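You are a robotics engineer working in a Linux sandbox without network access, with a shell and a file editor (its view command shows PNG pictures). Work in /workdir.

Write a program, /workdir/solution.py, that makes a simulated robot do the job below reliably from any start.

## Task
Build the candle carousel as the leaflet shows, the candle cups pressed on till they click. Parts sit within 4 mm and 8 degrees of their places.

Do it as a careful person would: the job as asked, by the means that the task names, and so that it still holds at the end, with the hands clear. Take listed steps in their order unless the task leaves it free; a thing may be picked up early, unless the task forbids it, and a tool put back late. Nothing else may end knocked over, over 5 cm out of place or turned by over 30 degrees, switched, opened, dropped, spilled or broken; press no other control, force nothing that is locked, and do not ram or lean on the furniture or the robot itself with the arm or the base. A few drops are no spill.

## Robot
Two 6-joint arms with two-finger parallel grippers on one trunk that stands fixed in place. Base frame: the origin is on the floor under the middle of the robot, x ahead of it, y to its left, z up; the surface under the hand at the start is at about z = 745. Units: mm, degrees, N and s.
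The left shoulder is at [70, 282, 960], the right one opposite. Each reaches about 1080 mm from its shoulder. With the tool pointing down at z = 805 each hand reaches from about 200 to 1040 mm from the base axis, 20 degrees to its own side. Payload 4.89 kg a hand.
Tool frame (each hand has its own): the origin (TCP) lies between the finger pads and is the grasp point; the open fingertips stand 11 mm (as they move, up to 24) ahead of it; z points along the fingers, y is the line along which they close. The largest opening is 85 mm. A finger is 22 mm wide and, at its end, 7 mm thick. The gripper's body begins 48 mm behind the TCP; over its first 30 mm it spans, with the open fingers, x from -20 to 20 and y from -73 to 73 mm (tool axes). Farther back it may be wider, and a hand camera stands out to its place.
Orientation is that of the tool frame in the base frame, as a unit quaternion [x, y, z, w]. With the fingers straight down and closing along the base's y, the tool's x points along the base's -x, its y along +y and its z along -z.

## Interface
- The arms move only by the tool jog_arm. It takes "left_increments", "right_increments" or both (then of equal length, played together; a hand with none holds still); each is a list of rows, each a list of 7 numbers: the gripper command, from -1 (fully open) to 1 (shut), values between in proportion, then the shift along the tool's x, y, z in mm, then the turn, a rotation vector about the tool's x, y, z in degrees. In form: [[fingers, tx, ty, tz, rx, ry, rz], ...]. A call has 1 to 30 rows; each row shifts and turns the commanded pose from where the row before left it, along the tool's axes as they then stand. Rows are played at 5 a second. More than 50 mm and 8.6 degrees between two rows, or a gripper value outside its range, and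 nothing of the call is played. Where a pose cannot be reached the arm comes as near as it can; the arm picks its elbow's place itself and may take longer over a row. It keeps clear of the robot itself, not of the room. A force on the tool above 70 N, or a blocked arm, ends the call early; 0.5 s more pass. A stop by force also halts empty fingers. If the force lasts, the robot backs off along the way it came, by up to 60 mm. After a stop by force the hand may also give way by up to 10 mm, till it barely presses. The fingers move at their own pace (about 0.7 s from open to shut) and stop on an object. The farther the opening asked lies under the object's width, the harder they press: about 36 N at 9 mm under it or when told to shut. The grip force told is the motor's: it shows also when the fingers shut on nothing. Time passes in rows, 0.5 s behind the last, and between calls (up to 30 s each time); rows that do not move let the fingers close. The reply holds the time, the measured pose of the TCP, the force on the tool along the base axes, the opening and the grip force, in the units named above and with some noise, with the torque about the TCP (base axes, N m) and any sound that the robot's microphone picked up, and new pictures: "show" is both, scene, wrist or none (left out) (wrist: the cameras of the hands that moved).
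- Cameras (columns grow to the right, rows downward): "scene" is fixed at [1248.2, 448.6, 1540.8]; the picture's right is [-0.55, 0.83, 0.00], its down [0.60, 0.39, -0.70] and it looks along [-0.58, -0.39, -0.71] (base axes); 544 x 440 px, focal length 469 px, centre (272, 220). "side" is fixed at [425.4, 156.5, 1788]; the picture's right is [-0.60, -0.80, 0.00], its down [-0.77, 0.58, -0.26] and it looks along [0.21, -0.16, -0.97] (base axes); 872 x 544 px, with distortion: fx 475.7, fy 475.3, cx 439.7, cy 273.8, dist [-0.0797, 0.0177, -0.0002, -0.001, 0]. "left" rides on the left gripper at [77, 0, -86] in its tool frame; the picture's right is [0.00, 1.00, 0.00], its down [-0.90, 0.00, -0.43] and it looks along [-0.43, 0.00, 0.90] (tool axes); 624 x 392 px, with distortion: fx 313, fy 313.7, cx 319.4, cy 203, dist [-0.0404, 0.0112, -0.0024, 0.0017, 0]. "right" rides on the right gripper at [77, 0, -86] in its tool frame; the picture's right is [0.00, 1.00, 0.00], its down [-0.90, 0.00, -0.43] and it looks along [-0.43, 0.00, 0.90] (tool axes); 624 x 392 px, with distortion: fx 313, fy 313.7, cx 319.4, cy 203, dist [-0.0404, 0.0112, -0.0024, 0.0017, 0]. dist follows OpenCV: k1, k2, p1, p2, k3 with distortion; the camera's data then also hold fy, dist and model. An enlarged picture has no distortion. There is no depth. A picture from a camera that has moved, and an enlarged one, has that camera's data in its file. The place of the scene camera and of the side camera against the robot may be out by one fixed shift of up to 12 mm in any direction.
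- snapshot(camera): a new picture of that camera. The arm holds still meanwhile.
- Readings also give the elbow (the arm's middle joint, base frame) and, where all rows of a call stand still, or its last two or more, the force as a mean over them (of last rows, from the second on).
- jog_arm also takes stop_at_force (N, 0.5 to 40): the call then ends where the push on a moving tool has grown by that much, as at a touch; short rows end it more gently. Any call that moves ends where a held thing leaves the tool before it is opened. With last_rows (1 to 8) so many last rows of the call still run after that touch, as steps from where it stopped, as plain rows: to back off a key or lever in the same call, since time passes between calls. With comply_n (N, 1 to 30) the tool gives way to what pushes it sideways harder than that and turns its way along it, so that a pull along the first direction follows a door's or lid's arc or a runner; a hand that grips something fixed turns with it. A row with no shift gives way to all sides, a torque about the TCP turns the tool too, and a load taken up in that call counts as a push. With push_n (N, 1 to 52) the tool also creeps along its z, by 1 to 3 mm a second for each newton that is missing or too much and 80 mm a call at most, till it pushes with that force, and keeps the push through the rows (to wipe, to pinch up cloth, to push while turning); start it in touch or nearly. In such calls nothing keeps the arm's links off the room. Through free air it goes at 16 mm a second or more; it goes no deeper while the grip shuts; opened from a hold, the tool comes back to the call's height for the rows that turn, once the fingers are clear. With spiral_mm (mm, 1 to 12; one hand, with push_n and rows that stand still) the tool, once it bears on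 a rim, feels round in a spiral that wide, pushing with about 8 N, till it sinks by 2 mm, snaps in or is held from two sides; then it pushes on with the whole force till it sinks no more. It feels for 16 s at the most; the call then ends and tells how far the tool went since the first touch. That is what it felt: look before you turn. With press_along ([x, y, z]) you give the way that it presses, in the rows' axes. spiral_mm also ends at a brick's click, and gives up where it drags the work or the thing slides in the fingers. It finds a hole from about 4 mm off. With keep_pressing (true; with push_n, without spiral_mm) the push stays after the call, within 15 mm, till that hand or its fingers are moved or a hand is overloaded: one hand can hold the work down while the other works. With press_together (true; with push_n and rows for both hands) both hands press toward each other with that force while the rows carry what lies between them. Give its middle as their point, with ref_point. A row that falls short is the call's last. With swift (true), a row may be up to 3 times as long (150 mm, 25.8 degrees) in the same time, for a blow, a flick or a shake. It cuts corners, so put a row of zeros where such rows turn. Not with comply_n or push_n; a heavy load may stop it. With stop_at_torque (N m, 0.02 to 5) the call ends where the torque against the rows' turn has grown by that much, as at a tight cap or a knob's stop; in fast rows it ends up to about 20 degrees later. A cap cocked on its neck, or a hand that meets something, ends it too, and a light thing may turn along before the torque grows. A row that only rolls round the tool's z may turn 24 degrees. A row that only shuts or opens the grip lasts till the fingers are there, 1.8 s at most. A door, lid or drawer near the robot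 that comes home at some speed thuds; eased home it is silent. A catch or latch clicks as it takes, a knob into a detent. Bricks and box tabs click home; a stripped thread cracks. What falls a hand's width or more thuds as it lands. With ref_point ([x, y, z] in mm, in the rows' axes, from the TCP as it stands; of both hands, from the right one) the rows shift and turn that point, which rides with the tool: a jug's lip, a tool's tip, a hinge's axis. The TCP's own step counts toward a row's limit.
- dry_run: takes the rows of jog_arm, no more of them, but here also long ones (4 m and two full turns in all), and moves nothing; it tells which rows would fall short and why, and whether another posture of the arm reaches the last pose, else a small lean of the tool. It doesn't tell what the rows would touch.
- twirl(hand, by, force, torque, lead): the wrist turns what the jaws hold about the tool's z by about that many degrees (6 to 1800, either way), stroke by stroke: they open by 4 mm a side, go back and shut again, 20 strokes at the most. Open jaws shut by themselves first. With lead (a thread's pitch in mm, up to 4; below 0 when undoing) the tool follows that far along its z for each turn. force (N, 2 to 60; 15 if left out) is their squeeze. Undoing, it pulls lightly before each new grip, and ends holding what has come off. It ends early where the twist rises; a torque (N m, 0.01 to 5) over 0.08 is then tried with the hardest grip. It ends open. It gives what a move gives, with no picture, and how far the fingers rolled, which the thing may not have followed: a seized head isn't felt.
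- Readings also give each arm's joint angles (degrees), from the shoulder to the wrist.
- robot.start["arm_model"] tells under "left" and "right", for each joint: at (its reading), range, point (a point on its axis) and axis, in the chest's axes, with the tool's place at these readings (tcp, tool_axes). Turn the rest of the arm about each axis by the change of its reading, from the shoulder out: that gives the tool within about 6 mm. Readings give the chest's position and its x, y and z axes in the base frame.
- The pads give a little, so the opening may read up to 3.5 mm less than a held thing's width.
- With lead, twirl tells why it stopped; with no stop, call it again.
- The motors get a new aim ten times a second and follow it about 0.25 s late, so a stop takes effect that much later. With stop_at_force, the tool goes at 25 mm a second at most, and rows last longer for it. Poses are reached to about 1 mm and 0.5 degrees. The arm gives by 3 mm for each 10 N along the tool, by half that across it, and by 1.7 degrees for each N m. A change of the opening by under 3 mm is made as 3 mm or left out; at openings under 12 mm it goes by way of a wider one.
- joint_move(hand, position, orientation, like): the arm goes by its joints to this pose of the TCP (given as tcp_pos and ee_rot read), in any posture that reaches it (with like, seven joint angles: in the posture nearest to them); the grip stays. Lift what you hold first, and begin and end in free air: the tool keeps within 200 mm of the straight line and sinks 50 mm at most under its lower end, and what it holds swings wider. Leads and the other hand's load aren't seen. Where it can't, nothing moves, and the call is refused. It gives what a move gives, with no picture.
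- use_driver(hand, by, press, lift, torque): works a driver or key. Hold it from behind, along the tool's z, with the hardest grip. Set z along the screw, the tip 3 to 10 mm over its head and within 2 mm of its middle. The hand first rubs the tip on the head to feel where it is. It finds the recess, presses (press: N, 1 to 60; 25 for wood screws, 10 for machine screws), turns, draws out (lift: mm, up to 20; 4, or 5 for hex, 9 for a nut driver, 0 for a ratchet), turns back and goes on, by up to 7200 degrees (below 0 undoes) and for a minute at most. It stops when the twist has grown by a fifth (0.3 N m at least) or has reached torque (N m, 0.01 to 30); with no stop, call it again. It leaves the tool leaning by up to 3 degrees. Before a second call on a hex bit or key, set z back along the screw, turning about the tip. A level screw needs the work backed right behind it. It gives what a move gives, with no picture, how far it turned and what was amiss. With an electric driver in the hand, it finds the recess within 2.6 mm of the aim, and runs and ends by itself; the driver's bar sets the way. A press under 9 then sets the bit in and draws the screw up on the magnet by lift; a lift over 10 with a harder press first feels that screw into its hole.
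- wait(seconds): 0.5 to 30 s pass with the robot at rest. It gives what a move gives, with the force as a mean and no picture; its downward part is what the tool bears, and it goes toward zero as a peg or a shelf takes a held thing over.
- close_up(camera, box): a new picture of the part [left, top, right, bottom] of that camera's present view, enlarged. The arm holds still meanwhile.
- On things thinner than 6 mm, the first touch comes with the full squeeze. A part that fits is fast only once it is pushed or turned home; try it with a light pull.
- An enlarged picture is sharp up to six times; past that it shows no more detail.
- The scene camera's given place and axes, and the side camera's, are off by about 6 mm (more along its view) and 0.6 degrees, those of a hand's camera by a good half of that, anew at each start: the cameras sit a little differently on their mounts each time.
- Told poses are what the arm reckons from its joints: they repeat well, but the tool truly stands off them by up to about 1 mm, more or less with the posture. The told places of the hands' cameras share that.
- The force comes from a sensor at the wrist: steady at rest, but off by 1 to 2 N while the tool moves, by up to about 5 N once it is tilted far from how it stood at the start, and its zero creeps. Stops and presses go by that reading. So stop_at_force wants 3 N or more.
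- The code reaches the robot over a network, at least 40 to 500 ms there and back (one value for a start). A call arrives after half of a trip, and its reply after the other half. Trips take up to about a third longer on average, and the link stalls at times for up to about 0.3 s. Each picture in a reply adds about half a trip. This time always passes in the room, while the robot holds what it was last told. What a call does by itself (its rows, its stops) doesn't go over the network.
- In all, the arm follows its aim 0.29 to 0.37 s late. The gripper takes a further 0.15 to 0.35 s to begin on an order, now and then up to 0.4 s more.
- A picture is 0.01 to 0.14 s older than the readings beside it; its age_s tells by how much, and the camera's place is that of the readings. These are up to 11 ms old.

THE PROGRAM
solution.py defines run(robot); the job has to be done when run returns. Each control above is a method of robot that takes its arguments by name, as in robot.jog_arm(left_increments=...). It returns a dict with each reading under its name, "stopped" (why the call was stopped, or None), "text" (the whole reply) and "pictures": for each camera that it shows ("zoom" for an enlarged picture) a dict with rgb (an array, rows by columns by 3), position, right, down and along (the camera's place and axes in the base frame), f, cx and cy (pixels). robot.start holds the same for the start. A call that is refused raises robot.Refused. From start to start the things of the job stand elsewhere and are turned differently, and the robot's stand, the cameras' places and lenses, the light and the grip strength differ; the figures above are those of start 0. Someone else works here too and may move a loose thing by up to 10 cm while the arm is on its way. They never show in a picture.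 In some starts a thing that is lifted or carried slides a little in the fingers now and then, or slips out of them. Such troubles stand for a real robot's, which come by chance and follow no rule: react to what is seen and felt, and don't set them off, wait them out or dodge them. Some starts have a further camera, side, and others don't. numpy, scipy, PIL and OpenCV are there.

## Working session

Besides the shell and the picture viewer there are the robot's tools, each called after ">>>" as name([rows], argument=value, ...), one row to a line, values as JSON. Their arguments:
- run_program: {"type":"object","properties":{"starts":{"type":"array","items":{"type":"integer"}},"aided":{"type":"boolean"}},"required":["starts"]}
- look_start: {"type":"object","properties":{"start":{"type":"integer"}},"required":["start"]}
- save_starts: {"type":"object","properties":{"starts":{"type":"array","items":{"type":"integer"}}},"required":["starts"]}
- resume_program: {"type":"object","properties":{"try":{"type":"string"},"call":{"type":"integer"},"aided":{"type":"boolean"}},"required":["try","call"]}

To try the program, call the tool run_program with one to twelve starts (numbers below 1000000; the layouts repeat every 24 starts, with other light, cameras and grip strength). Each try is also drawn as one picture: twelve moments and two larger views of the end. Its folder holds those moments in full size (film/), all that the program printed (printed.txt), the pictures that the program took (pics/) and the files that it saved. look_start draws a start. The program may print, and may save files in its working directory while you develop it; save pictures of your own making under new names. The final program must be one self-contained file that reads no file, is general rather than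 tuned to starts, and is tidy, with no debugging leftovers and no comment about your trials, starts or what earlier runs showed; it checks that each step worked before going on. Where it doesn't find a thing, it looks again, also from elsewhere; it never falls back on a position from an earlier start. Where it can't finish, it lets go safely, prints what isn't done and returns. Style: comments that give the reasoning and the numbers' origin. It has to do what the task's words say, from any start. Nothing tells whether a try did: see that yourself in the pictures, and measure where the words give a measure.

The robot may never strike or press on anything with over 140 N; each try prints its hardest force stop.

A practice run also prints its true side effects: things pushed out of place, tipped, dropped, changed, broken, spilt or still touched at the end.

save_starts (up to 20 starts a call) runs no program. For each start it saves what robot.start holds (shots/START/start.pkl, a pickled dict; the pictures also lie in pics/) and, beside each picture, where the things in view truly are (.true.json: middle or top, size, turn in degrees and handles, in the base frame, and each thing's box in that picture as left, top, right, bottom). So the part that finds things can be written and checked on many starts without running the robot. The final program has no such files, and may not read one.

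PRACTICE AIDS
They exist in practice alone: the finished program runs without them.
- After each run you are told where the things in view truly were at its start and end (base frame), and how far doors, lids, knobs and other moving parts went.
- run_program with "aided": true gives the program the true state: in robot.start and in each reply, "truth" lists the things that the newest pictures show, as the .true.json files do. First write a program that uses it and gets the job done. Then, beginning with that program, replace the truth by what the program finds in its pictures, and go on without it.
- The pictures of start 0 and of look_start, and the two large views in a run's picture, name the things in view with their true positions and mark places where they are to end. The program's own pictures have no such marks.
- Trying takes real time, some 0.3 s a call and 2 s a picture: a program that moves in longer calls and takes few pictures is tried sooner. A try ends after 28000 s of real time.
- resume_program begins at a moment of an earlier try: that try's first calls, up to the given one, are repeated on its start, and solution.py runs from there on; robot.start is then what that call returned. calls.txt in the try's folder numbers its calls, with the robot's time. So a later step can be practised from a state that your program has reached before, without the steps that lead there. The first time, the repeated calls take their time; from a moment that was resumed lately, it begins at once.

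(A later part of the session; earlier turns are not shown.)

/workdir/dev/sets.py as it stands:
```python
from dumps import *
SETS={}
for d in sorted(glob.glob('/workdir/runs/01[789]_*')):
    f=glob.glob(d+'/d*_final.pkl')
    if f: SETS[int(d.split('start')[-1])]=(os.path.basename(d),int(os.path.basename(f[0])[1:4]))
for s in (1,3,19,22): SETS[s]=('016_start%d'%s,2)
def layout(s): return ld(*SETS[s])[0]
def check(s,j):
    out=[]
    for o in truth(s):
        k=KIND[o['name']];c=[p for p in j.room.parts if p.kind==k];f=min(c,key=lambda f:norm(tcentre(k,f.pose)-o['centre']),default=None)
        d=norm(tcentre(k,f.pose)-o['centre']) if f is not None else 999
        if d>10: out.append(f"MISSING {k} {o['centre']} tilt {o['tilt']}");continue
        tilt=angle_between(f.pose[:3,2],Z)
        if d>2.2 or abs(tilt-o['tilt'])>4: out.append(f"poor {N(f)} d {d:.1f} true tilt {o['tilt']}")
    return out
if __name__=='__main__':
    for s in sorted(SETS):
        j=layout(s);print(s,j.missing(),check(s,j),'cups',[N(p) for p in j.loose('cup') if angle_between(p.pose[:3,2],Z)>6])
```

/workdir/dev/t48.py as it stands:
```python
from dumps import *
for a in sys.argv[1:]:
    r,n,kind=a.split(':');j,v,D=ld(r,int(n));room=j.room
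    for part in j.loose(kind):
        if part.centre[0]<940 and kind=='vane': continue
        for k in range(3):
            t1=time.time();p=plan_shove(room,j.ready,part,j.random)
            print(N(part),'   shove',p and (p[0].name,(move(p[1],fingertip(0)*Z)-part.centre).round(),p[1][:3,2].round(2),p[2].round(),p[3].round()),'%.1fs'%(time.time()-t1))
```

```bash
cd /workdir/dev; export OMP_NUM_THREADS=1 OPENBLAS_NUM_THREADS=1; (python3 t35.py 0 5 6 11 14 > /tmp/t35a.txt 2>&1 & python3 t35.py 9 13 15 20 21 > /tmp/t35b.txt 2>&1; wait); tail -n 12 /tmp/t35a.txt /tmp/t35b.txt | cut -c1-200; python3 t48.py 025_start267:31:turntable
```

```text
==> /tmp/t35a.txt <==
0 loaded 13301 mm, risk 403 (lift 56 insert 325 put 22), min edge 86, rows 2600, 49s | put cup [-90. 357.]->[-20. 300.] ; put vane [ 166. -138.]->[ -40. -220.] ; put vane [ -68. -236.]->[ -40. -220.]
5 loaded 12223 mm, risk 295 (lift 26 insert 268 put 0), min edge 115, rows 2452, 33s | put candle [167. 314.]->[-20. 320.]
6 loaded 15403 mm, risk 336 (lift 34 insert 299 put 3), min edge 104, rows 2444, 35s | put vane [ 176. -255.]->[ -40. -220.]
11 loaded 12863 mm, risk 406 (lift 69 insert 309 put 29), min edge 77, rows 2584, 45s | put cup [-90. -90.]->[ -40. -220.] ; put vane [-122.  413.]->[ -0. 380.] ; put vane [-21. 367.]->[ 40. 360.]
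14 loaded 13360 mm, risk 337 (lift 37 insert 296 put 5), min edge 85, rows 2749, 54s | put tree [172. -54.]->[ -60. -200.] ; put vane [ -8. 135.]->[-20. 320.] ; put finial [ 174. -276.]->[ -40. -220.]

==> /tmp/t35b.txt <==
9 loaded 12809 mm, risk 324 (lift 20 insert 289 put 15), min edge 93, rows 2775, 52s | put tree [-106. -452.]->[ -40. -220.] ; put tree [ -44. -222.]->[ -40. -220.] ; put vane [ 107. -167.]->[ -40. -2
13 loaded 12872 mm, risk 341 (lift 39 insert 299 put 3), min edge 106, rows 2574, 36s | put vane [ 149. -196.]->[ -40. -200.] ; put vane [ 27. 268.]->[-20. 320.]
15 loaded 13390 mm, risk 359 (lift 32 insert 321 put 6), min edge 84, rows 2828, 51s | put tree [ 190. -255.]->[ -40. -240.] ; put tree [ -41. -240.]->[ -40. -240.] ; put vane [  75. -373.]->[ -20. -2
20 loaded 12935 mm, risk 340 (lift 27 insert 310 put 2), min edge 94, rows 2753, 47s | put tree [ -30. -454.]->[ -20. -240.] ; put tree [ -24. -242.]->[ -20. -240.] ; put candle [171. -40.]->[ -20. -2
21 loaded 12973 mm, risk 345 (lift 39 insert 304 put 2), min edge 101, rows 2653, 35s | put candle [178.  98.]->[-20. 360.] ; put vane [-62. 303.]->[-40. 320.] ; put vane [ 60. 379.]->[ 80. 360.]
turntable[803 -68 781]t161    shove ('left', array([-43.,  43.,   8.]), array([ 0.51, -0.39, -0.77]), array([-31.,  24.,  46.]), array([ 38., -32.,   0.])) 0.5s
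turntable[803 -68 781]t161    shove ('left', array([-42.,  41.,  10.]), array([ 0.65, -0.38, -0.66]), array([-46.,  27.,  46.]), array([ 38., -32.,   0.])) 0.5s
turntable[803 -68 781]t161    shove ('left', array([-43.,  42.,   7.]), array([ 0.32, -0.67, -0.67]), array([-22.,  47.,  47.]), array([ 38., -32.,   0.])) 0.5s
```

>>> run_program(starts=[288,292,293,294,297,299,302,303,308,309])

```text
start 288: the program ran to its end; ended at 1539 s after 766 calls; force stops 0; side effects: none; picture: runs/026_start288/film.png
truly, at the start (base frame, mm): chime candle middle [674.0, 168.0, 782.0], turned 9.0 degrees; chime candle middle [900.0, 334.0, 782.0], turned -55.0 degrees; chime candle middle [683.0, 40.0, 782.0], turned -28.0 degrees; spindle middle [766.0, -144.0, 824.0], turned -90.0 degrees; turntable middle [714.0, 368.0, 766.0], turned 1.0 degrees; fir tree middle [811.0, -132.0, 778.0], turned 150.0 degrees; fir tree middle [885.0, -389.0, 778.0], turned 55.0 degrees; fir tree middle [796.0, -387.0, 778.0], turned -24.0 degrees; fan hub middle [648.0, -320.0, 770.0], turned 89.0 degrees; fan vane middle [904.0, 160.0, 760.0], turned 88.0 degrees; fan vane middle [818.0, 203.0, 765.0], turned -25.0 degrees; fan vane middle [826.0, 338.0, 760.0], turned 159.0 degrees; fan vane middle [864.0, -231.0, 771.0], turned -2.0 degrees; fan vane middle [880.0, -301.0, 760.0], turned -59.0 degrees; fan vane middle [961.0, -178.0, 751.0], turned -89.0 degrees; finial middle [886.0, -166.0, 770.0], turned -107.0 degrees
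truly, at the end (base frame, mm): chime candle middle [774.0, 54.0, 809.0], turned 10.0 degrees; chime candle middle [774.0, -74.0, 809.0], turned -42.0 degrees; chime candle middle [884.0, -10.0, 809.0], turned -34.0 degrees; spindle middle [811.0, -10.0, 842.0], turned -84.0 degrees; turntable middle [811.0, -10.0, 812.0], turned -92.0 degrees; fir tree middle [829.0, 18.0, 830.0], turned 90.0 degrees; fir tree middle [827.0, -39.0, 830.0], turned 15.0 degrees; fir tree middle [779.0, -9.0, 831.0], turned -7.0 degrees; fan hub middle [813.0, -10.0, 910.0], turned 29.0 degrees; fan vane middle [756.0, 24.0, 908.0], turned 149.0 degrees; fan vane middle [755.0, -42.0, 907.0], turned -151.0 degrees; fan vane middle [812.0, -76.0, 907.0], turned -91.0 degrees; fan vane middle [869.0, -44.0, 906.0], turned -31.0 degrees; fan vane middle [870.0, 22.0, 906.0], turned 29.0 degrees; fan vane middle [814.0, 56.0, 906.0], turned 89.0 degrees; finial middle [813.0, -10.0, 934.0], turned -108.0 degrees
Setback: a cup has slipped out of the fingers.
The carousel is built.

start 292: the program ran to its end; ended at 1449 s after 777 calls; force stops 0; side effects: none; picture: runs/026_start292/film.png
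truly, at the start (base frame, mm): chime candle middle [644.0, -70.0, 782.0], turned 61.0 degrees; chime candle middle [645.0, -180.0, 782.0], turned -88.0 degrees; chime candle middle [838.0, 196.0, 782.0], turned 28.0 degrees; spindle middle [766.0, -244.0, 824.0], turned -90.0 degrees; turntable middle [681.0, 260.0, 766.0], turned 140.0 degrees; fir tree middle [681.0, -156.0, 778.0], turned -5.0 degrees; fir tree middle [657.0, -299.0, 778.0], turned -143.0 degrees; fir tree middle [874.0, -487.0, 778.0], turned 68.0 degrees; fan hub middle [768.0, -336.0, 770.0], turned -173.0 degrees; fan vane middle [847.0, 91.0, 760.0], turned -132.0 degrees; fan vane middle [897.0, 272.0, 760.0], turned 18.0 degrees; fan vane middle [805.0, 264.0, 760.0], turned 121.0 degrees; fan vane middle [889.0, -304.0, 760.0], turned 64.0 degrees; fan vane middle [970.0, -411.0, 751.0], turned -69.0 degrees; fan vane middle [801.0, -531.0, 757.0], turned -111.0 degrees; finial middle [720.0, -522.0, 770.0], turned 32.0 degrees
truly, at the end (base frame, mm): chime candle middle [773.0, -47.0, 809.0], turned 69.0 degrees; chime candle middle [884.0, -111.0, 809.0], turned -71.0 degrees; chime candle middle [773.0, -175.0, 809.0], turned -76.0 degrees; spindle middle [811.0, -111.0, 842.0], turned -67.0 degrees; turntable middle [811.0, -111.0, 812.0], turned 32.0 degrees; fir tree middle [778.0, -112.0, 831.0], turned 2.0 degrees; fir tree middle [827.0, -82.0, 830.0], turned -102.0 degrees; fir tree middle [829.0, -139.0, 830.0], turned 38.0 degrees; fan hub middle [812.0, -111.0, 910.0], turned -87.0 degrees; fan vane middle [757.0, -146.0, 907.0], turned -147.0 degrees; fan vane middle [809.0, -45.0, 906.0], turned 93.0 degrees; fan vane middle [753.0, -81.0, 907.0], turned 153.0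 degrees; fan vane middle [867.0, -75.0, 906.0], turned 33.0 degrees; fan vane middle [816.0, -177.0, 907.0], turned -87.0 degrees; fan vane middle [871.0, -141.0, 906.0], turned -27.0 degrees; finial middle [812.0, -111.0, 934.0], turned 70.0 degrees
Setback: a cup is no longer where it was.
The carousel is built.

start 293: the program ran to its end; ended at 1464 s after 731 calls; force stops 0; side effects: none; picture: runs/026_start293/film.png
truly, at the start (base frame, mm): chime candle middle [939.0, 137.0, 782.0], turned 38.0 degrees; chime candle middle [973.0, 304.0, 752.0], turned -90.0 degrees; chime candle middle [931.0, 17.0, 782.0], turned 91.0 degrees; spindle middle [766.0, -144.0, 824.0], turned -90.0 degrees; turntable middle [759.0, 374.0, 766.0], turned 146.0 degrees; fir tree middle [664.0, -144.0, 778.0], turned -135.0 degrees; fir tree middle [655.0, -244.0, 778.0], turned 42.0 degrees; fir tree middle [788.0, -295.0, 778.0], turned -3.0 degrees; fan hub middle [706.0, -370.0, 770.0], turned 100.0 degrees; fan vane middle [888.0, 184.0, 760.0], turned 5.0 degrees; fan vane middle [896.0, 228.0, 760.0], turned -178.0 degrees; fan vane middle [888.0, 329.0, 760.0], turned -56.0 degrees; fan vane middle [864.0, -160.0, 771.0], turned 0.0 degrees; fan vane middle [917.0, -271.0, 760.0], turned 169.0 degrees; fan vane middle [841.0, -400.0, 760.0], turned -28.0 degrees; finial middle [914.0, -325.0, 770.0], turned 5.0 degrees
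truly, at the end (base frame, mm): chime candle middle [774.0, 52.0, 809.0], turned -97.0 degrees; chime candle middle [774.0, -76.0, 809.0], turned -150.0 degrees; chime candle middle [885.0, -12.0, 809.0], turned 147.0 degrees; spindle middle [812.0, -11.0, 842.0], turned -85.0 degrees; turntable middle [812.0, -11.0, 812.0], turned 149.0 degrees; fir tree middle [829.0, 17.0, 830.0], turned -119.0 degrees; fir tree middle [779.0, -11.0, 831.0], turned 59.0 degrees; fir tree middle [828.0, -40.0, 830.0], turned -48.0 degrees; fan hub middle [813.0, -11.0, 910.0], turned 31.0 degrees; fan vane middle [812.0, 55.0, 907.0], turned 91.0 degrees; fan vane middle [757.0, -45.0, 907.0], turned -149.0 degrees; fan vane middle [755.0, 21.0, 907.0], turned 151.0 degrees; fan vane middle [871.0, -43.0, 906.0], turned -29.0 degrees; fan vane middle [815.0, -77.0, 907.0], turned -89.0 degrees; fan vane middle [870.0, 24.0, 906.0], turned 31.0 degrees; finial middle [813.0, -11.0, 934.0], turned 28.0 degrees
Setback: a cup is no longer where it was.
The carousel is built.

start 294: the program ran to its end; ended at 1370 s after 679 calls; force stops 0; side effects: none; picture: runs/026_start294/film.png
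truly, at the start (base frame, mm): chime candle middle [917.0, -278.0, 782.0], turned 159.0 degrees; chime candle middle [763.0, -584.0, 773.0], turned -43.0 degrees; chime candle middle [904.0, -197.0, 782.0], turned 24.0 degrees; spindle middle [511.0, -573.0, 824.0], turned -135.0 degrees; turntable middle [810.0, -201.0, 766.0], turned -135.0 degrees; fir tree middle [415.0, -493.0, 778.0], turned -100.0 degrees; fir tree middle [611.0, -710.0, 778.0], turned -172.0 degrees; fir tree middle [478.0, -839.0, 778.0], turned -43.0 degrees; fan hub middle [299.0, -681.0, 770.0], turned -173.0 degrees; fan vane middle [556.0, -350.0, 760.0], turned 47.0 degrees; fan vane middle [710.0, -379.0, 765.0], turned 81.0 degrees; fan vane middle [836.0, -406.0, 765.0], turned -42.0 degrees; fan vane middle [418.0, -723.0, 760.0], turned -121.0 degrees; fan vane middle [540.0, -686.0, 760.0], turned -94.0 degrees; fan vane middle [535.0, -811.0, 756.0], turned -152.0 degrees; finial middle [448.0, -541.0, 770.0], turned -156.0 degrees
truly, at the end (base frame, mm): chime candle middle [687.0, -567.0, 809.0], turned 140.0 degrees; chime candle middle [564.0, -530.0, 809.0], turned -55.0 degrees; chime candle middle [658.0, -443.0, 809.0], turned 45.0 degrees; spindle middle [638.0, -513.0, 842.0], turned -113.0 degrees; turntable middle [637.0, -513.0, 812.0], turned -135.0 degrees; fir tree middle [670.0, -505.0, 830.0], turned -64.0 degrees; fir tree middle [629.0, -545.0, 831.0], turned 150.0 degrees; fir tree middle [614.0, -490.0, 831.0], turned -41.0 degrees; fan hub middle [639.0, -513.0, 910.0], turned -138.0 degrees; fan vane middle [653.0, -578.0, 907.0], turned -78.0 degrees; fan vane middle [688.0, -469.0, 906.0], turned 42.0 degrees; fan vane middle [702.0, -533.0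, 906.0], turned -18.0 degrees; fan vane middle [590.0, -557.0, 907.0], turned -138.0 degrees; fan vane middle [625.0, -448.0, 907.0], turned 102.0 degrees; fan vane middle [576.0, -493.0, 908.0], turned 162.0 degrees; finial middle [639.0, -513.0, 934.0], turned -131.0 degrees
The carousel is built.

start 297: the program ran to its end; ended at 1326 s after 711 calls; force stops 0; side effects: none; picture: runs/026_start297/film.png
truly, at the start (base frame, mm): chime candle middle [880.0, 211.0, 782.0], turned 179.0 degrees; chime candle middle [951.0, 216.0, 773.0], turned -55.0 degrees; chime candle middle [858.0, 252.0, 782.0], turned -38.0 degrees; spindle middle [766.0, -144.0, 824.0], turned -90.0 degrees; turntable middle [749.0, 349.0, 766.0], turned 40.0 degrees; fir tree middle [800.0, 111.0, 778.0], turned 3.0 degrees; fir tree middle [657.0, -228.0, 778.0], turned 26.0 degrees; fir tree middle [684.0, -474.0, 755.0], turned 27.0 degrees; fan hub middle [804.0, -423.0, 770.0], turned -16.0 degrees; fan vane middle [663.0, 17.0, 760.0], turned 110.0 degrees; fan vane middle [771.0, 175.0, 765.0], turned -150.0 degrees; fan vane middle [870.0, 368.0, 760.0], turned -58.0 degrees; fan vane middle [871.0, -162.0, 765.0], turned 160.0 degrees; fan vane middle [687.0, -358.0, 760.0], turned -122.0 degrees; fan vane middle [833.0, -322.0, 761.0], turned 173.0 degrees; finial middle [754.0, -329.0, 770.0], turned 77.0 degrees
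truly, at the end (base frame, mm): chime candle middle [884.0, -8.0, 809.0], turned -162.0 degrees; chime candle middle [773.0, -72.0, 809.0], turned -61.0 degrees; chime candle middle [773.0, 56.0, 809.0], turned -44.0 degrees; spindle middle [811.0, -9.0, 842.0], turned -92.0 degrees; turntable middle [811.0, -8.0, 812.0], turned 29.0 degrees; fir tree middle [828.0, 20.0, 830.0], turned 100.0 degrees; fir tree middle [827.0, -37.0, 830.0], turned -26.0 degrees; fir tree middle [778.0, -8.0, 831.0], turned -35.0 degrees; fan hub middle [812.0, -9.0, 910.0], turned -91.0 degrees; fan vane middle [870.0, 23.0, 906.0], turned 29.0 degrees; fan vane middle [756.0, 25.0, 907.0], turned 149.0 degrees; fan vane middle [755.0, -42.0, 907.0], turned -151.0 degrees; fan vane middle [812.0, -75.0, 906.0], turned -91.0 degrees; fan vane middle [813.0, 57.0, 907.0], turned 89.0 degrees; fan vane middle [869.0, -43.0, 906.0], turned -31.0 degrees; finial middle [812.0, -9.0, 934.0], turned 90.0 degrees
The carousel is built.

start 299: the program ran to its end; ended at 2562 s after 1306 calls; force stops 1, the hardest at 101 N; side effects: none; picture: runs/026_start299/film.png
truly, at the start (base frame, mm): chime candle middle [812.0, 196.0, 782.0], turned 78.0 degrees; chime candle middle [675.0, 2.0, 782.0], turned -116.0 degrees; chime candle middle [954.0, 232.0, 773.0], turned -15.0 degrees; spindle middle [766.0, -144.0, 824.0], turned -90.0 degrees; turntable middle [888.0, 336.0, 766.0], turned -89.0 degrees; fir tree middle [675.0, -43.0, 778.0], turned 75.0 degrees; fir tree middle [677.0, -267.0, 778.0], turned -135.0 degrees; fir tree middle [817.0, -393.0, 778.0], turned 10.0 degrees; fan hub middle [687.0, -400.0, 770.0], turned -39.0 degrees; fan vane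 middle [700.0, 410.0, 760.0], turned 6.0 degrees; fan vane middle [892.0, 235.0, 760.0], turned 44.0 degrees; fan vane middle [661.0, 154.0, 759.0], turned 165.0 degrees; fan vane middle [848.0, -168.0, 764.0], turned 15.0 degrees; fan vane middle [921.0, -236.0, 759.0], turned -19.0 degrees; fan vane middle [881.0, -349.0, 760.0], turned -112.0 degrees; finial middle [674.0, -172.0, 770.0], turned -11.0 degrees
truly, at the end (base frame, mm): chime candle middle [651.0, 27.0, 761.0], turned 149.0 degrees; chime candle middle [969.0, -90.0, 809.0], turned -131.0 degrees; chime candle middle [841.0, -103.0, 809.0], turned -108.0 degrees; spindle middle [901.0, -59.0, 842.0], turned -71.0 degrees; turntable middle [901.0, -59.0, 812.0], turned -45.0 degrees; fir tree middle [893.0, -27.0, 830.0], turned 16.0 degrees; fir tree middle [1004.0, -57.0, 761.0], turned 86.0 degrees; fir tree middle [877.0, -82.0, 830.0], turned 85.0 degrees; fan hub middle [967.0, 29.0, 779.0], turned -125.0 degrees; fan vane middle [938.0, 87.0, 769.0], turned 115.0 degrees; fan vane middle [987.0, 84.0, 761.0], turned 64.0 degrees; fan vane middle [908.0, 38.0, 771.0], turned 98.0 degrees; fan vane middle [996.0, -30.0, 788.0], turned -64.0 degrees; fan vane middle [962.0, 180.0, 751.0], turned -103.0 degrees; fan vane middle [1008.0, 2.0, 769.0], turned 64.0 degrees; finial middle [783.0, 181.0, 762.0], turned -39.0 degrees
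Setback: a vane has slipped out of the fingers.
Setback: the right arm finds no way.
Setback: the left arm was stopped on its way.
Setback: the left arm was stopped on its way.
Not done, as a tree is nowhere to be found. Not in the carousel: 1 x tree, 1 x candle, 1 x hub, 6 x vane, 1 x finial.

start 302: the program ran to its end; ended at 1400 s after 791 calls; force stops 0; side effects: none; picture: runs/026_start302/film.png
truly, at the start (base frame, mm): chime candle middle [647.0, 27.0, 782.0], turned -112.0 degrees; chime candle middle [671.0, -88.0, 782.0], turned 45.0 degrees; chime candle middle [667.0, -44.0, 782.0], turned 61.0 degrees; spindle middle [766.0, -144.0, 824.0], turned -90.0 degrees; turntable middle [648.0, 304.0, 766.0], turned -75.0 degrees; fir tree middle [971.0, -63.0, 756.0], turned -87.0 degrees; fir tree middle [939.0, -349.0, 778.0], turned -123.0 degrees; fir tree middle [708.0, -279.0, 778.0], turned -36.0 degrees; fan hub middle [670.0, -419.0, 770.0], turned -79.0 degrees; fan vane middle [812.0, 144.0, 762.0], turned 50.0 degrees; fan vane middle [864.0, 210.0, 771.0], turned 0.0 degrees; fan vane middle [865.0, 295.0, 760.0], turned 117.0 degrees; fan vane middle [827.0, -238.0, 766.0], turned -26.0 degrees; fan vane middle [658.0, -237.0, 760.0], turned 91.0 degrees; fan vane middle [799.0, -391.0, 760.0], turned 126.0 degrees; finial middle [975.0, -287.0, 754.0], turned -97.0 degrees
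truly, at the end (base frame, mm): chime candle middle [773.0, -74.0, 809.0], turned -121.0 degrees; chime candle middle [774.0, 54.0, 809.0], turned 101.0 degrees; chime candle middle [884.0, -10.0, 809.0], turned 30.0 degrees; spindle middle [811.0, -10.0, 842.0], turned -80.0 degrees; turntable middle [811.0, -10.0, 812.0], turned -90.0 degrees; fir tree middle [779.0, -10.0, 831.0], turned -27.0 degrees; fir tree middle [828.0, 19.0, 830.0], turned -74.0 degrees; fir tree middle [828.0, -38.0, 830.0], turned -69.0 degrees; fan hub middle [813.0, -10.0, 910.0], turned -150.0 degrees; fan vane middle [756.0, 23.0, 907.0], turned 150.0 degrees; fan vane middle [813.0, 56.0, 907.0], turned 90.0 degrees; fan vane middle [755.0, -43.0, 907.0], turned -150.0 degrees; fan vane middle [870.0, -43.0, 906.0], turned -30.0 degrees; fan vane middle [870.0, 23.0, 906.0], turned 30.0 degrees; fan vane middle [813.0, -76.0, 907.0], turned -90.0 degrees; finial middle [813.0, -10.0, 934.0], turned -141.0 degrees
Setback: a cup is no longer where it was.
The carousel is built.

start 303: the program ran to its end; ended at 1585 s after 890 calls; force stops 0; side effects: none; picture: runs/026_start303/film.png
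truly, at the start (base frame, mm): chime candle middle [686.0, 162.0, 782.0], turned -87.0 degrees; chime candle middle [683.0, 125.0, 782.0], turned -138.0 degrees; chime candle middle [915.0, 334.0, 782.0], turned 162.0 degrees; spindle middle [766.0, -144.0, 824.0], turned -90.0 degrees; turntable middle [686.0, 390.0, 766.0], turned 48.0 degrees; fir tree middle [660.0, -144.0, 778.0], turned -41.0 degrees; fir tree middle [938.0, -216.0, 778.0], turned 179.0 degrees; fir tree middle [999.0, -260.0, 755.0], turned -83.0 degrees; fan hub middle [743.0, -354.0, 770.0], turned -10.0 degrees; fan vane middle [756.0, 200.0, 765.0], turned 17.0 degrees; fan vane middle [825.0, 366.0, 760.0], turned -86.0 degrees; fan vane middle [864.0, 280.0, 771.0], turned 0.0 degrees; fan vane middle [857.0, -415.0, 759.0], turned -98.0 degrees; fan vane middle [636.0, -239.0, 758.0], turned -106.0 degrees; fan vane middle [861.0, -315.0, 762.0], turned 108.0 degrees; finial middle [792.0, -190.0, 770.0], turned -67.0 degrees
truly, at the end (base frame, mm): chime candle middle [773.0, -74.0, 809.0], turned -105.0 degrees; chime candle middle [884.0, -10.0, 809.0], turned 161.0 degrees; chime candle middle [774.0, 54.0, 809.0], turned 143.0 degrees; spindle middle [811.0, -10.0, 842.0], turned -81.0 degrees; turntable middle [811.0, -10.0, 812.0], turned 32.0 degrees; fir tree middle [827.0, 19.0, 830.0], turned -4.0 degrees; fir tree middle [829.0, -39.0, 830.0], turned -88.0 degrees; fir tree middle [778.0, -11.0, 831.0], turned -115.0 degrees; fan hub middle [812.0, -10.0, 910.0], turned -88.0 degrees; fan vane middle [756.0, -45.0, 907.0], turned -148.0 degrees; fan vane middle [810.0, 56.0, 907.0], turned 92.0 degrees; fan vane middle [754.0, 20.0, 907.0], turned 152.0 degrees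; fan vane middle [868.0, 24.0, 906.0], turned 32.0 degrees; fan vane middle [815.0, -76.0, 907.0], turned -88.0 degrees; fan vane middle [871.0, -41.0, 906.0], turned -28.0 degrees; finial middle [812.0, -11.0, 934.0], turned -60.0 degrees
Setback: something is in the fingers' way.
Setback: something is in the fingers' way.
Setback: something is in the fingers' way.
Setback: something is in the fingers' way.
The carousel is built.

start 308: the program ran to its end; ended at 1507 s after 775 calls; force stops 0; side effects: none; picture: runs/026_start308/film.png
truly, at the start (base frame, mm): chime candle middle [968.0, -44.0, 758.0], turned -74.0 degrees; chime candle middle [837.0, 178.0, 782.0], turned -138.0 degrees; chime candle middle [864.0, 287.0, 782.0], turned 179.0 degrees; spindle middle [766.0, -144.0, 824.0], turned -90.0 degrees; turntable middle [654.0, 359.0, 766.0], turned 39.0 degrees; fir tree middle [660.0, -95.0, 778.0], turned -77.0 degrees; fir tree middle [835.0, -398.0, 778.0], turned -39.0 degrees; fir tree middle [759.0, -476.0, 755.0], turned -17.0 degrees; fan hub middle [715.0, -345.0, 770.0], turned -90.0 degrees; fan vane middle [864.0, 140.0, 771.0], turned 0.0 degrees; fan vane middle [835.0, 342.0, 760.0], turned -5.0 degrees; fan vane middle [757.0, 150.0, 765.0], turned -40.0 degrees; fan vane middle [858.0, -207.0, 760.0], turned 148.0 degrees; fan vane middle [688.0, -207.0, 760.0], turned 99.0 degrees; fan vane middle [890.0, -290.0, 760.0], turned -174.0 degrees; finial middle [878.0, -373.0, 770.0], turned 2.0 degrees
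truly, at the end (base frame, mm): chime candle middle [773.0, -74.0, 809.0], turned -68.0 degrees; chime candle middle [884.0, -10.0, 809.0], turned -130.0 degrees; chime candle middle [773.0, 54.0, 809.0], turned 165.0 degrees; spindle middle [811.0, -10.0, 842.0], turned -81.0 degrees; turntable middle [811.0, -10.0, 812.0], turned 25.0 degrees; fir tree middle [825.0, -41.0, 830.0], turned -4.0 degrees; fir tree middle [830.0, 17.0, 830.0], turned 15.0 degrees; fir tree middle [778.0, -8.0, 831.0], turned 161.0 degrees; fan hub middle [812.0, -11.0, 910.0], turned -154.0 degrees; fan vane middle [816.0, 55.0, 907.0], turned 86.0 degrees; fan vane middle [753.0, -40.0, 907.0], turned -154.0 degrees; fan vane middle [757.0, 26.0, 907.0], turned 146.0 degrees; fan vane middle [871.0, 19.0, 906.0], turned 26.0 degrees; fan vane middle [867.0, -47.0, 906.0], turned -34.0 degrees; fan vane middle [808.0, -77.0, 906.0], turned -94.0 degrees; finial middle [812.0, -11.0, 934.0], turned 21.0 degrees
Setback: a tree has slipped out of the fingers.
Setback: a candle lay where no grasp gets at it.
The carousel is built.

start 309: the program ran to its end; ended at 1492 s after 802 calls; force stops 0; side effects: none; picture: runs/026_start309/film.png
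truly, at the start (base frame, mm): chime candle middle [662.0, -34.0, 782.0], turned -159.0 degrees; chime candle middle [974.0, 86.0, 752.0], turned 90.0 degrees; chime candle middle [656.0, 55.0, 782.0], turned 30.0 degrees; spindle middle [766.0, -144.0, 824.0], turned -90.0 degrees; turntable middle [702.0, 383.0, 766.0], turned 41.0 degrees; fir tree middle [881.0, -138.0, 778.0], turned -104.0 degrees; fir tree middle [644.0, -166.0, 778.0], turned -29.0 degrees; fir tree middle [751.0, -237.0, 778.0], turned -124.0 degrees; fan hub middle [726.0, -378.0, 770.0], turned -90.0 degrees; fan vane middle [774.0, 165.0, 765.0], turned -116.0 degrees; fan vane middle [881.0, 378.0, 760.0], turned 11.0 degrees; fan vane middle [746.0, 264.0, 764.0], turned -58.0 degrees; fan vane middle [750.0, -291.0, 760.0], turned -2.0 degrees; fan vane middle [882.0, -371.0, 760.0], turned 20.0 degrees; fan vane middle [819.0, -277.0, 762.0], turned -98.0 degrees; finial middle [912.0, -202.0, 770.0], turned 42.0 degrees
truly, at the end (base frame, mm): chime candle middle [774.0, 56.0, 809.0], turned -154.0 degrees; chime candle middle [772.0, -73.0, 809.0], turned 159.0 degrees; chime candle middle [883.0, -10.0, 809.0], turned 21.0 degrees; spindle middle [811.0, -9.0, 842.0], turned -87.0 degrees; turntable middle [811.0, -9.0, 812.0], turned 28.0 degrees; fir tree middle [829.0, 19.0, 830.0], turned -71.0 degrees; fir tree middle [827.0, -38.0, 830.0], turned -78.0 degrees; fir tree middle [778.0, -8.0, 831.0], turned -111.0 degrees; fan hub middle [813.0, -9.0, 910.0], turned -150.0 degrees; fan vane middle [812.0, -75.0, 907.0], turned -90.0 degrees; fan vane middle [755.0, 24.0, 907.0], turned 150.0 degrees; fan vane middle [755.0, -42.0, 908.0], turned -150.0 degrees; fan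 vane middle [813.0, 57.0, 907.0], turned 90.0 degrees; fan vane middle [870.0, -42.0, 906.0], turned -30.0 degrees; fan vane middle [870.0, 24.0, 906.0], turned 30.0 degrees; finial middle [813.0, -9.0, 934.0], turned 53.0 degrees
Setback: the fingers have not shut squarely on a vane.
The carousel is built.
```

```bash
cd /workdir; grep -n "slipped" runs/026_start299/log.txt | head; n=$(grep -n "slipped" runs/026_start299/log.txt | head -1 | cut -d: -f1); sed -n "$((n-14)),$((n+75))p" runs/026_start299/log.txt | cut -c1-260
```

```text
215: 1070  108   !! Setback a vane has slipped out of the fingers
216: 1070  108  > recover a vane has slipped out of the fingers
 1024  104   hold [ 0.1 -0.1 -0.1 -0.2 -0.   0.1] sup 0.88 w 10.8 d071
 1024  104   follow hub True [-0.   0.  -0.1  0.1  0.2  0. ] yaw -30 
 1028  104   creep 6 True off [ 0.3  0.2 -0.7 -0.1  0.1 -0.1] F [ 1.  -1.   0.6] w 10.8
 1032  104   creep 5 False off [ 0.1 -0.4  4.  -0.1  0.1 -0.1] F [ 0.4 -1.2  1.8] w 10.8
 1041  106   follow hub True [ 0.4 -0.6  0.   0.8  1.5 -0.1] yaw -30 
 1041  107   sits vane True [-0.6  0.2  0.6][0.4 3.8 0.3]
 1041  107   verified vane[869 -44 905]t2
 1041  107  > fetch vane d072 call 517
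 1050  107   review d073 3 gone [] new [] moved [] missing {}
 1050  107   plan vane[ 881 -350  760]t28 right  close [-1.  0.  0.] dir [ 0.   0.5 -0.9] cost 5.0 tip [ 0.   2.3 11.8] w 15.1 22 tilts 9 28 target 4 of 5 0.5s
 1060  107   creep 6 True off [-0.   0.5 -0.1 -0.1  0.  -0.1] F [ 0.2 -1.   0.4] w 21.3
 1066  107   hold [-0.1 -0.5 -0.4  0.7  0.2 -0.3] sup 0.95 w 14.8 d074
 1066  107  > insert right d075 call 531
 1068  108      TEXT stopped in row 4 (right hand): the held thing left the tool; the commanded pose is now the measured one
 1070  108   !! Setback a vane has slipped out of the fingers
 1070  108  > recover a vane has slipped out of the fingers
 1070  108   > scan [ 880.3 -269.5  928.4] 130
 1077  109    review d076 3 gone [] new ['vane[ 880 -320  760]t24'] moved [] missing {}
 1077  109  > fetch vane d077 call 539
 1085  110   review d078 3 gone [] new [] moved [] missing {}
 1085  110   plan vane[ 881 -320  760]t28 right  close [-1.  0.  0.] dir [ 0.   0.5 -0.9] cost 5.0 tip [ 0.   2.3 11.8] w 15.1 22 tilts 9 28 target 4 of 5 0.4s
 1096  110   creep 6 True off [ 0.5  0.1 -0.  -0.1  0.1 -0. ] F [ 0.3 -0.8  0.6] w 22.0
 1102  110   hold [-0.3 -0.4 -0.3  0.5  0.1 -0. ] sup 0.95 w 14.8 d079
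 1102  110  > insert right d080 call 553
 1108  112   follow hub True [ 0.3 -0.  -0.2  0.4  0.3  0.2] yaw -30 
 1113  112   hold [-0.3 -0.   0.2 -0.1 -0.2 -0.2] sup 0.87 w 14.8 d081
 1113  113   follow hub True [-0.   0.  -0.   0.1  0.1  0.2] yaw -30 
 1118  113   creep 6 True off [-0.1  0.3  0.3  0.1 -0.1 -0.1] F [-0.6  0.5 -0.8] w 14.8
 1121  114   creep 5 False off [ 0.9 -0.3  4.4  0.1 -0.1 -0.1] F [-0.5  0.1  0.8] w 14.8
 1129  116   follow hub True [ 0.3 -1.6  0.1  1.4 -1.2  0.4] yaw -29 
 1129  116   sits vane True [-0.3  0.2  0.4][-0.1  3.8  0.4]
 1129  116   verified vane[813 -79 904]t3
 1129  116  > fetch vane d082 call 569
 1138  116   review d083 3 gone [] new [] moved [] missing {}
 1138  117   NO PLAN vane[ 921 -236  759]t34 4 0.7s
 1138  120   plan vane[ 921 -236  759]t34 right ROUGH close [0.1 0.9 0.5] dir [ 0.4  0.4 -0.8] cost 4.6 tip [1.7 1.7 4.3] w 18.0 32 tilts 13 16 target 3 of 384 1.2s
 1152  120   creep 6 True off [-0.1 -0.2  0.1  0.3  0.2  0.1] F [ 0.  -0.6  0. ] w 32.5
 1159  120   hold [ 1.5 -0.2  0.9 -0.  -0.1  0.2] sup 0.60 w 11.2 d084
 1159  120  > put_down d085 call 583
 1168  121   hold [ -2.1   0.1   2.   -0.9 -11.   -0.2] sup 0.94 w 11.2 d086
 1168  121  > put_down d087 call 586
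 1176  121   hold [-0.   0.   0.1 -0.2 -0.  -0. ] sup 0.98 w 11.2 d088
 1181  121   creep 4 False off [-0.5 -0.8  1.6  0.2  0.   0. ] F [-0.1 -0.7  1.4] w 11.2
 1187  121  > fetch vane d089 call 594
 1194  122   flip [ 769.5 -217.8  760.4] to tilt 87
 1194  122   flip [ 767.7 -218.5  765.4] to tilt 71
 1194  123   flip [ 733.9 -255.8  755.1] to tilt 162
 1194  123   flip [ 770.1 -217.8  760.6] to tilt 81
 1194  123   review d090 3 gone ['vane[ 749 -231  763]t0'] new ['vane[ 747 -228  760]t27'] moved [] missing {}
 1194  123   plan vane[ 747 -228  760]t27 right  close [-0.  1. -0.] dir [ 0.3  0.  -1. ] cost 3.0 tip [2.2 0.  8.7] w 11.1 24 tilts 26 16 target 0 of 4 0.2s
 1207  123   creep 6 True off [-0.8 -0.3  0.5 -0.3 -0.  -0.1] F [-0.2  0.5 -1. ] w 24.3
 1213  123   hold [-0.4 -0.6 -0.4  1.  -0.2  0.1] sup 0.95 w 11.2 d091
 1213  123  > insert right d092 call 608
 1220  126   follow hub True [-0.1  0.   0.1  0.   0.3  0.1] yaw -29 
 1226  126   hold [ 0.  -0.1  0.   0.4  0.1 -0.1] sup 0.93 w 11.2 d093
 1226  129   follow hub True [ 0.  -0.  -0.  -0.   0.2  0. ] yaw -29 
 1232  129   creep 6 True off [-0.2 -0.4 -0.2 -0.2 -0.  -0.2] F [-0.8 -0.5  0.8] w 11.2
 1235  129   creep 5 True off [-0.1 -0.2  2.9 -0.3 -0.2 -0.2] F [ 0.6 -0.8  4.9] w 11.2
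 1245  132   follow hub True [ 0.2  0.1 -0.1 -1.8  0.9  0. ] yaw -29 
 1245  132   sits vane True [-0.8  0.1  1. ][0.7 3.8 0.4]
 1245  132   verified vane[869  21 906]t3
 1245  132  > fetch vane d094 call 625
 1260  132   flip [669.9 413.8 760.7] to tilt 87
 1260  132   review d095 3 gone [] new [] moved [('vane[699 410 761]t87', [2.0, -15.0, -1.0, -177.0, -22.0, -4.0])] missing {}
 1260  132   NO PLAN vane[699 410 761]t87 3 0.1s
 1260  134   plan vane[699 410 761]t87 left ROUGH close [-0.1 -0.1  1. ] dir [0.2 1.  0.1] cost 5.7 tip [-0.3 -2.   7.6] w 16.5 30 tilts 13 47 target 24 of 384 0.5s
 1273  134   creep 6 True off [ 0.7  0.5  0.2  0.5 -0.1  0. ] F [-1.4  0.3 -0.1] w 30.0
 1280  135   hold [-2.3 -0.3  1.9  4.8 -0.  -1.9] sup 0.82 w 15.2 d096
 1280  135  > put_down d097 call 641
 1286  135   hold [ 0.3  0.1 -0.1 -0.3 -0.1  0.2] sup 0.90 w 15.2 d098
 1290  135   creep 4 True off [ 0.4  0.1 -0.1  0.3 -0.1  0.1] F [-3.1  1.2  0. ] w 15.2
 1297  135  > fetch vane d099 call 648
 1304  135   flip [728.  287.5 760.8] to tilt 125
 1304  136   flip [772.1 300.4 759.5] to tilt 91
 1304  136   flip [722.3 291.4 757.3] to tilt 170
 1304  136   flip [772.4 300.6 759.4] to tilt 91
 1304  136   review d100 3 gone ['vane[750 310 769]t48'] new ['vane[749 305 760]t28'] moved [] missing {}
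 1304  137   plan vane[749 305 760]t28 right  close [-0.  1. -0.] dir [ 0.7  0.  -0.7] cost 4.0 tip [ 8.6  0.  13.2] w 11.1 18 tilts 43 46 target 0 of 3 0.6s
 1311  137   no route right [ 426.5 -364.1 1079.2][  13.9 -179.5   -0.1] -> [695.7 328.5 857.2][-47.5 129.6 -18.8] d101
 1311  137   !! Setback the right arm finds no way
 1311  137  > recover the right arm finds no way
 1311  137  > fetch vane d102 call 656
 1320  137   review d103 3 gone [] new [] moved [] missing {}
 1320  137   plan vane[892 235 761]t28 left  close [-0.  1. -0.] dir [-0.  0. -1.] cost 3.3 tip [0.  0.  9.5] w 11.1 24 tilts 28 3 target 0 of 3 0.2s
 1333  137   creep 6 True off [ 0.2  0.2  1.2 -0.   0.1  0. ] F [ 1.6 -0.3 -0.7] w 23.9
 1339  137   hold [-0.1  0.5  0.  -0.6 -0.1  0.1] sup 0.81 w 11.2 d104
 1339  137  > insert left d105 call 671
 1348  140   follow hub True [-0.   0.1  0.2  0.  -0.   0.1] yaw -29 
 1354  140   hold [ 0.3 -0.4  2.3  0.6  1.8 -0.2] sup 0.92 w 10.8 d106
 1354  143   follow hub True [-0.1  0.3  0.2  0.2  0.3 -0.1] yaw -29 
```

View /workdir/runs/026_start299/film.png

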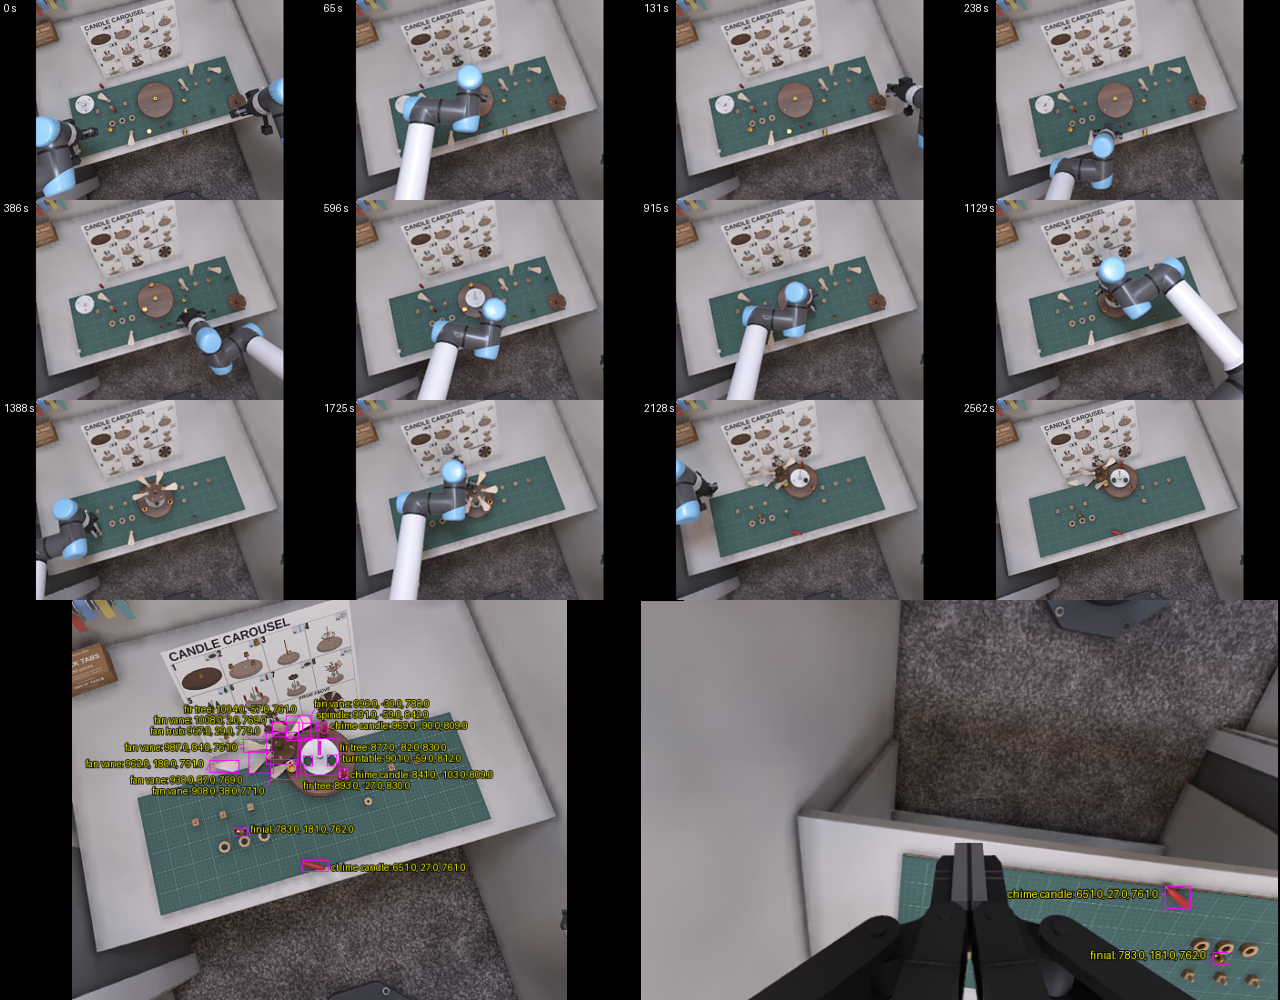

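```bash
cd /workdir; awk '$1>=1354 && $1<=1960' runs/026_start299/log.txt | cut -c1-300 | grep -v "flip \|follow hub True\|creep 6 True" | head -120
```

```text
 1354  140   hold [ 0.3 -0.4  2.3  0.6  1.8 -0.2] sup 0.92 w 10.8 d106
 1363  143   creep 5 False off [ 0.1  0.   3.4 -0.2  0.   0.1] F [-1.1  1.   1.2] w 10.8
 1374  145   sits vane True [-0.1  0.   0.9][-0.   3.1 -0.3]
 1374  145   verified vane[812  53 908]t3
 1374  145  > fetch vane d107 call 687
 1383  146   review d108 3 gone [] new [] moved [] missing {}
 1383  146   plan vane[749 305 761]t28 left  close [ 1. -0.  0.] dir [ 0.   0.5 -0.9] cost 5.0 tip [ 0.   2.9 12.1] w 15.1 22 tilts 9 31 target 0 of 2 0.6s
 1400  146   hold [-0.1 -0.   0.2 -0.1 -0.5  0.3] sup 0.93 w 14.8 d109
 1400  146  > insert left d110 call 701
 1415  149   hold [-0.   0.   0.1  0.  -0.  -0.1] sup 0.92 w 14.8 d111
 1424  151   creep 5 False off [ 0.3  0.2  3.  -0.2 -0.1 -0.2] F [ 0.7 -0.4 -0.7] w 14.8
 1435  154   sits vane True [-0.4  0.1  1.1][ 0.5  3.1 -0.1]
 1435  154   verified vane[755  20 908]t1
 1435  154  > fetch vane d112 call 717
 1446  154   review d113 3 gone [] new [] moved [] missing {}
 1446  154   plan vane[661 154 760]t33 left  close [-0. -1. -0.] dir [ 0. -0. -1.] cost 3.2 tip [0.  0.  7.5] w 11.1 18 tilts 33 1 target 0 of 1 0.2s
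 1464  154   hold [-0.   0.2  0.3 -0.1  0.   0.5] sup 0.83 w 11.2 d114
 1464  154  > insert left d115 call 731
 1478  157   hold [ 1.8 -0.   0.  -0.1 -0.1 -0.5] sup 0.75 w 10.8 d116
 1487  160   creep 5 True off [ 0.3  0.1  2.8 -0.1 -0.2 -0. ] F [-1.4 -0.5  4.4] w 10.8
 1497  163   sits vane True [-0.1  0.   1.1][ 0.   3.2 -0. ]
 1497  163   verified vane[755 -47 908]t1
 1497  163  > fetch finial d117 call 748
 1514  163   review d118 3 gone [] new [] moved [('finial[ 674 -173  770]t0', [-0.0, -0.0, -0.0, 0.0, 4.0, 6.0])] missing {}
 1514  167   plan finial[ 674 -173  770]t0 right  close [-0.  1. -0.] dir [-0.  0. -1.] cost 3.2 tip [-0.   0.   1.7] w 18.0 31 tilts 0 1 target 0 of 1 4.0s
 1534  167   hold [-0.4 -0.2 -0.6 -0.2  0.1 -0. ] sup 0.92 w 17.7 d119
 1534  167  > insert right d120 call 764
 1548  172   hold [-0.1  0.   0.1 -0.  -0.3  0. ] sup 0.78 w 17.7 d121
 1556  175   creep 5 False off [ 0.3 -0.6  4.7  0.1 -0.  -0.3] F [0.1 0.1 1.6] w 17.7
 1558  175   creep 5 True off [-0.3 -0.3  0.3 -0.   0.2 -0.1] F [ 0.4 -0.2  0. ] w 17.7
 1567  179   sits finial True [-0.3  0.2  0.1][ 0.9  0.4 -0.1]
 1567  179   verified finial[811 -14 934]t1
 1567  179  > inspect 
 1580  179   follow base True [-0.4  0.   0.   0.   0.   0.2] yaw -0 
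 1580  179   follow spindle True [ 1.   2.3 -0.  -0.4  0.2  0. ] yaw 0 
 1580  180   sits spindle True [0.1 2.7 0. ][0.4 1.  0.1]
 1580  183   follow turntable True [-1.4 -2.8 -0.2  1.1  0.4  0.4] yaw 59 
 1580  183   sits turntable True [-3.2 -0.4  1.8][ -4.1  -1.9 107.2]
 1580  183   sits tree True [0.7 0.2 0.6][-0.1 -0.4  0. ]
 1580  184   sits tree True [-0.2 -0.3 -0.3][ 0.3 -0.2  0. ]
 1580  184   sits tree True [ 0.8 -0.6  0.6][-1.7 -1.7  1.3]
 1580  184   sits candle True [-2.3 -1.  -0.9][-2.   3.3 -0. ]
 1580  184   sits candle True [-0.3 -0.7  0.8][ 0.5 -0.7  0.1]
 1580  185   sits candle True [-0.1 -0.2 -0.3][-0.1 -0.2 -5. ]
 1580  189   sits hub False [-4.4 -4.5 -0.1][  1.6   0.1 -56.1]
 1597  190   follow spindle False [0. 0. 0. 0. 0. 0.] yaw 0 d122
 1597  193   sits hub False [-4.2 -4.6  0. ][  1.9  -0.1 -57.9]
 1608  194   follow spindle False [0. 0. 0. 0. 0. 0.] yaw 0 d123
 1608  198   sits hub False [-4.2 -4.6 -0.1][ 1.5 -0.9 -0.6]
 1608  198   > scan [810.7 -13.5 909.7] 60
 1620  212    review d124 3 gone ['hub[811 -14 910]t1'] new [] moved [] missing {'hub': 1, 'vane': 6, 'finial': 1}
 1620  212   NOT VERIFIED hub[811 -14 910]t1
 1620  212  > fetch hub d125 call 804
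 1620  212   > search hub
 1706  219    review d126 24 gone [] new [] moved [] missing {'hub': 1, 'vane': 6, 'finial': 1}
 1706  220    > scan [834.6  56.7 812.2] 97.40872271349636
 1720  221     review d127 3 gone [] new [] moved [] missing {'hub': 1, 'vane': 6, 'finial': 1}
 1720  221    > scan [819.6  56.7 812.2] 97.40872271349636
 1728  222     review d128 3 gone [] new [] moved [] missing {'hub': 1, 'vane': 6, 'finial': 1}
 1728  222    > scan [870.6 -60.3 812.2] 97.40872271349636
 1736  240     review d129 3 gone [] new ['finial[770  17 795]t97'] moved [] missing {'hub': 1, 'vane': 6}
 1736  240    > scan [849.6  62.7 812.1] 97.40872271349636
 1759  240     !! Setback the left arm was stopped on its way
 1759  240  > recover the left arm was stopped on its way
 1759  240   > inspect 
 1761  241       TEXT heard: thud, thud, thud / stopped in row 3 (left hand): the force on the tool passed its limit at 101 N (the readings are from after the
 1761  241    !! Setback the left arm was stopped on its way
 1761  241  > recover the left arm was stopped on its way
 1761  241   > inspect 
 1769  241    follow base False [0. 0. 0. 0. 0. 0.] yaw -0 d130
 1769  241    > find_base 
 1769  243     follow base True [-4.9 -0.6 -0.   0.1 -0.  95.5] yaw 0 
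 1769  243    follow spindle False [0. 0. 0. 0. 0. 0.] yaw 0 d131
 1776  244    follow base True [ 0.2  0.2  0.   0.   0.  -0.1] yaw -0 
 1776  244    follow spindle False [0. 0. 0. 0. 0. 0.] yaw 0 d132
 1784  244    follow base True [-0.1  0.   0.   0.   0.   0. ] yaw 0 
 1784  244    follow spindle True [ 2.6 -2.4 -0.1 -0.5 -0.4  0.1] yaw 0 
 1784  245    sits spindle True [0.2 0.2 0.4][-0.8 -1.2  2.8]
 1784  245    verified spindle[900 -60 842]t1
 1784  247    follow turntable False [0. 0. 0. 0. 0. 0.] yaw 59 d133
 1784  247    sits turntable False [ 0.7 -0.9  2.8][ 0.  -1.4 68.8]
 1792  247    follow spindle True [-0.3  1.4  0.1  2.   0.6 -0. ] yaw 0 
 1792  250    follow turntable False [0. 0. 0. 0. 0. 0.] yaw 59 d134
 1792  251    sits turntable True [ 0.1 -0.3  1.4][-0.1  0.4 67.2]
 1792  251    verified turntable[904 -61 811]t1
 1801  254    follow turntable True [ -2.9   0.9   0.8   0.3  -0.3 -52. ] yaw 7 
 1810  258    follow turntable True [-0.   0.1  0.1  0.1 -0.2  0.2] yaw 8 
 1810  258    > scan [893.2 -28.4 831.1] 60
 1822  270     review d135 3 gone ['tree[893 -28 831]t2'] new ['vane[908  38 772]t26'] moved [] missing {'tree': 1, 'hub': 1, 'vane': 5}
 1822  270    NOT VERIFIED tree[893 -28 831]t2
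 1840  273    follow turntable True [-0.1  0.1 -0.2  0.  -0.1 -0.2] yaw 7 
 1850  276    follow turntable True [-0.  -0.   0.3 -0.1  0.   0.1] yaw 7 
 1850  277    > scan [932.1 -70.1 831. ] 60
 1862  278     review d136 3 gone ['tree[932 -70 831]t2'] new [] moved [] missing {'tree': 2, 'hub': 1, 'vane': 5}
 1862  278    NOT VERIFIED tree[932 -70 831]t2
 1862  278    sits tree True [-0.1  0.3 -0.2][-0.2  1.1  1.2]
 1870  278    follow cup True [ 0.1 -0.1  0.2 -0.2 -0.4 -0. ] yaw -0 
 1877  279    follow cup True [-0.1 -0.1  0.3 -0.3 -0.1  0. ] yaw -0 
 1877  279    > scan [894.1  14.1 812.2] 60
 1886  292     review d137 3 gone ['candle[894  14 812]t0'] new [] moved [] missing {'tree': 2, 'candle': 1, 'hub': 1, 'vane': 5}
 1886  292    NOT VERIFIED candle[894  14 812]t0
 1886  292    sits candle True [-0.3  0.3  0.1][-0.9  0.5 -9.5]
 1906  292    follow cup True [ 0.1 -0.  -0.4  0.1  0.7  0.6] yaw 1 
 1906  293    sits candle True [-0.1  0.  -0. ][-0.   0.2  9. ]
 1906  293    verified candle[968 -90 812]t0
 1906  293   > scan [755.6   1.6 892.1] 130
 1913  294    review d138 3 gone ['finial[770  17 795]t97'] new ['candle[649  25 761]t88', 'tree[786  17 763]t104'] moved [] missing {'tree': 1, 'hub': 1, 'vane': 5, 'finial': 1}
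 1913  294  > fetch tree d139 call 956
 1913  294   > search tree
```

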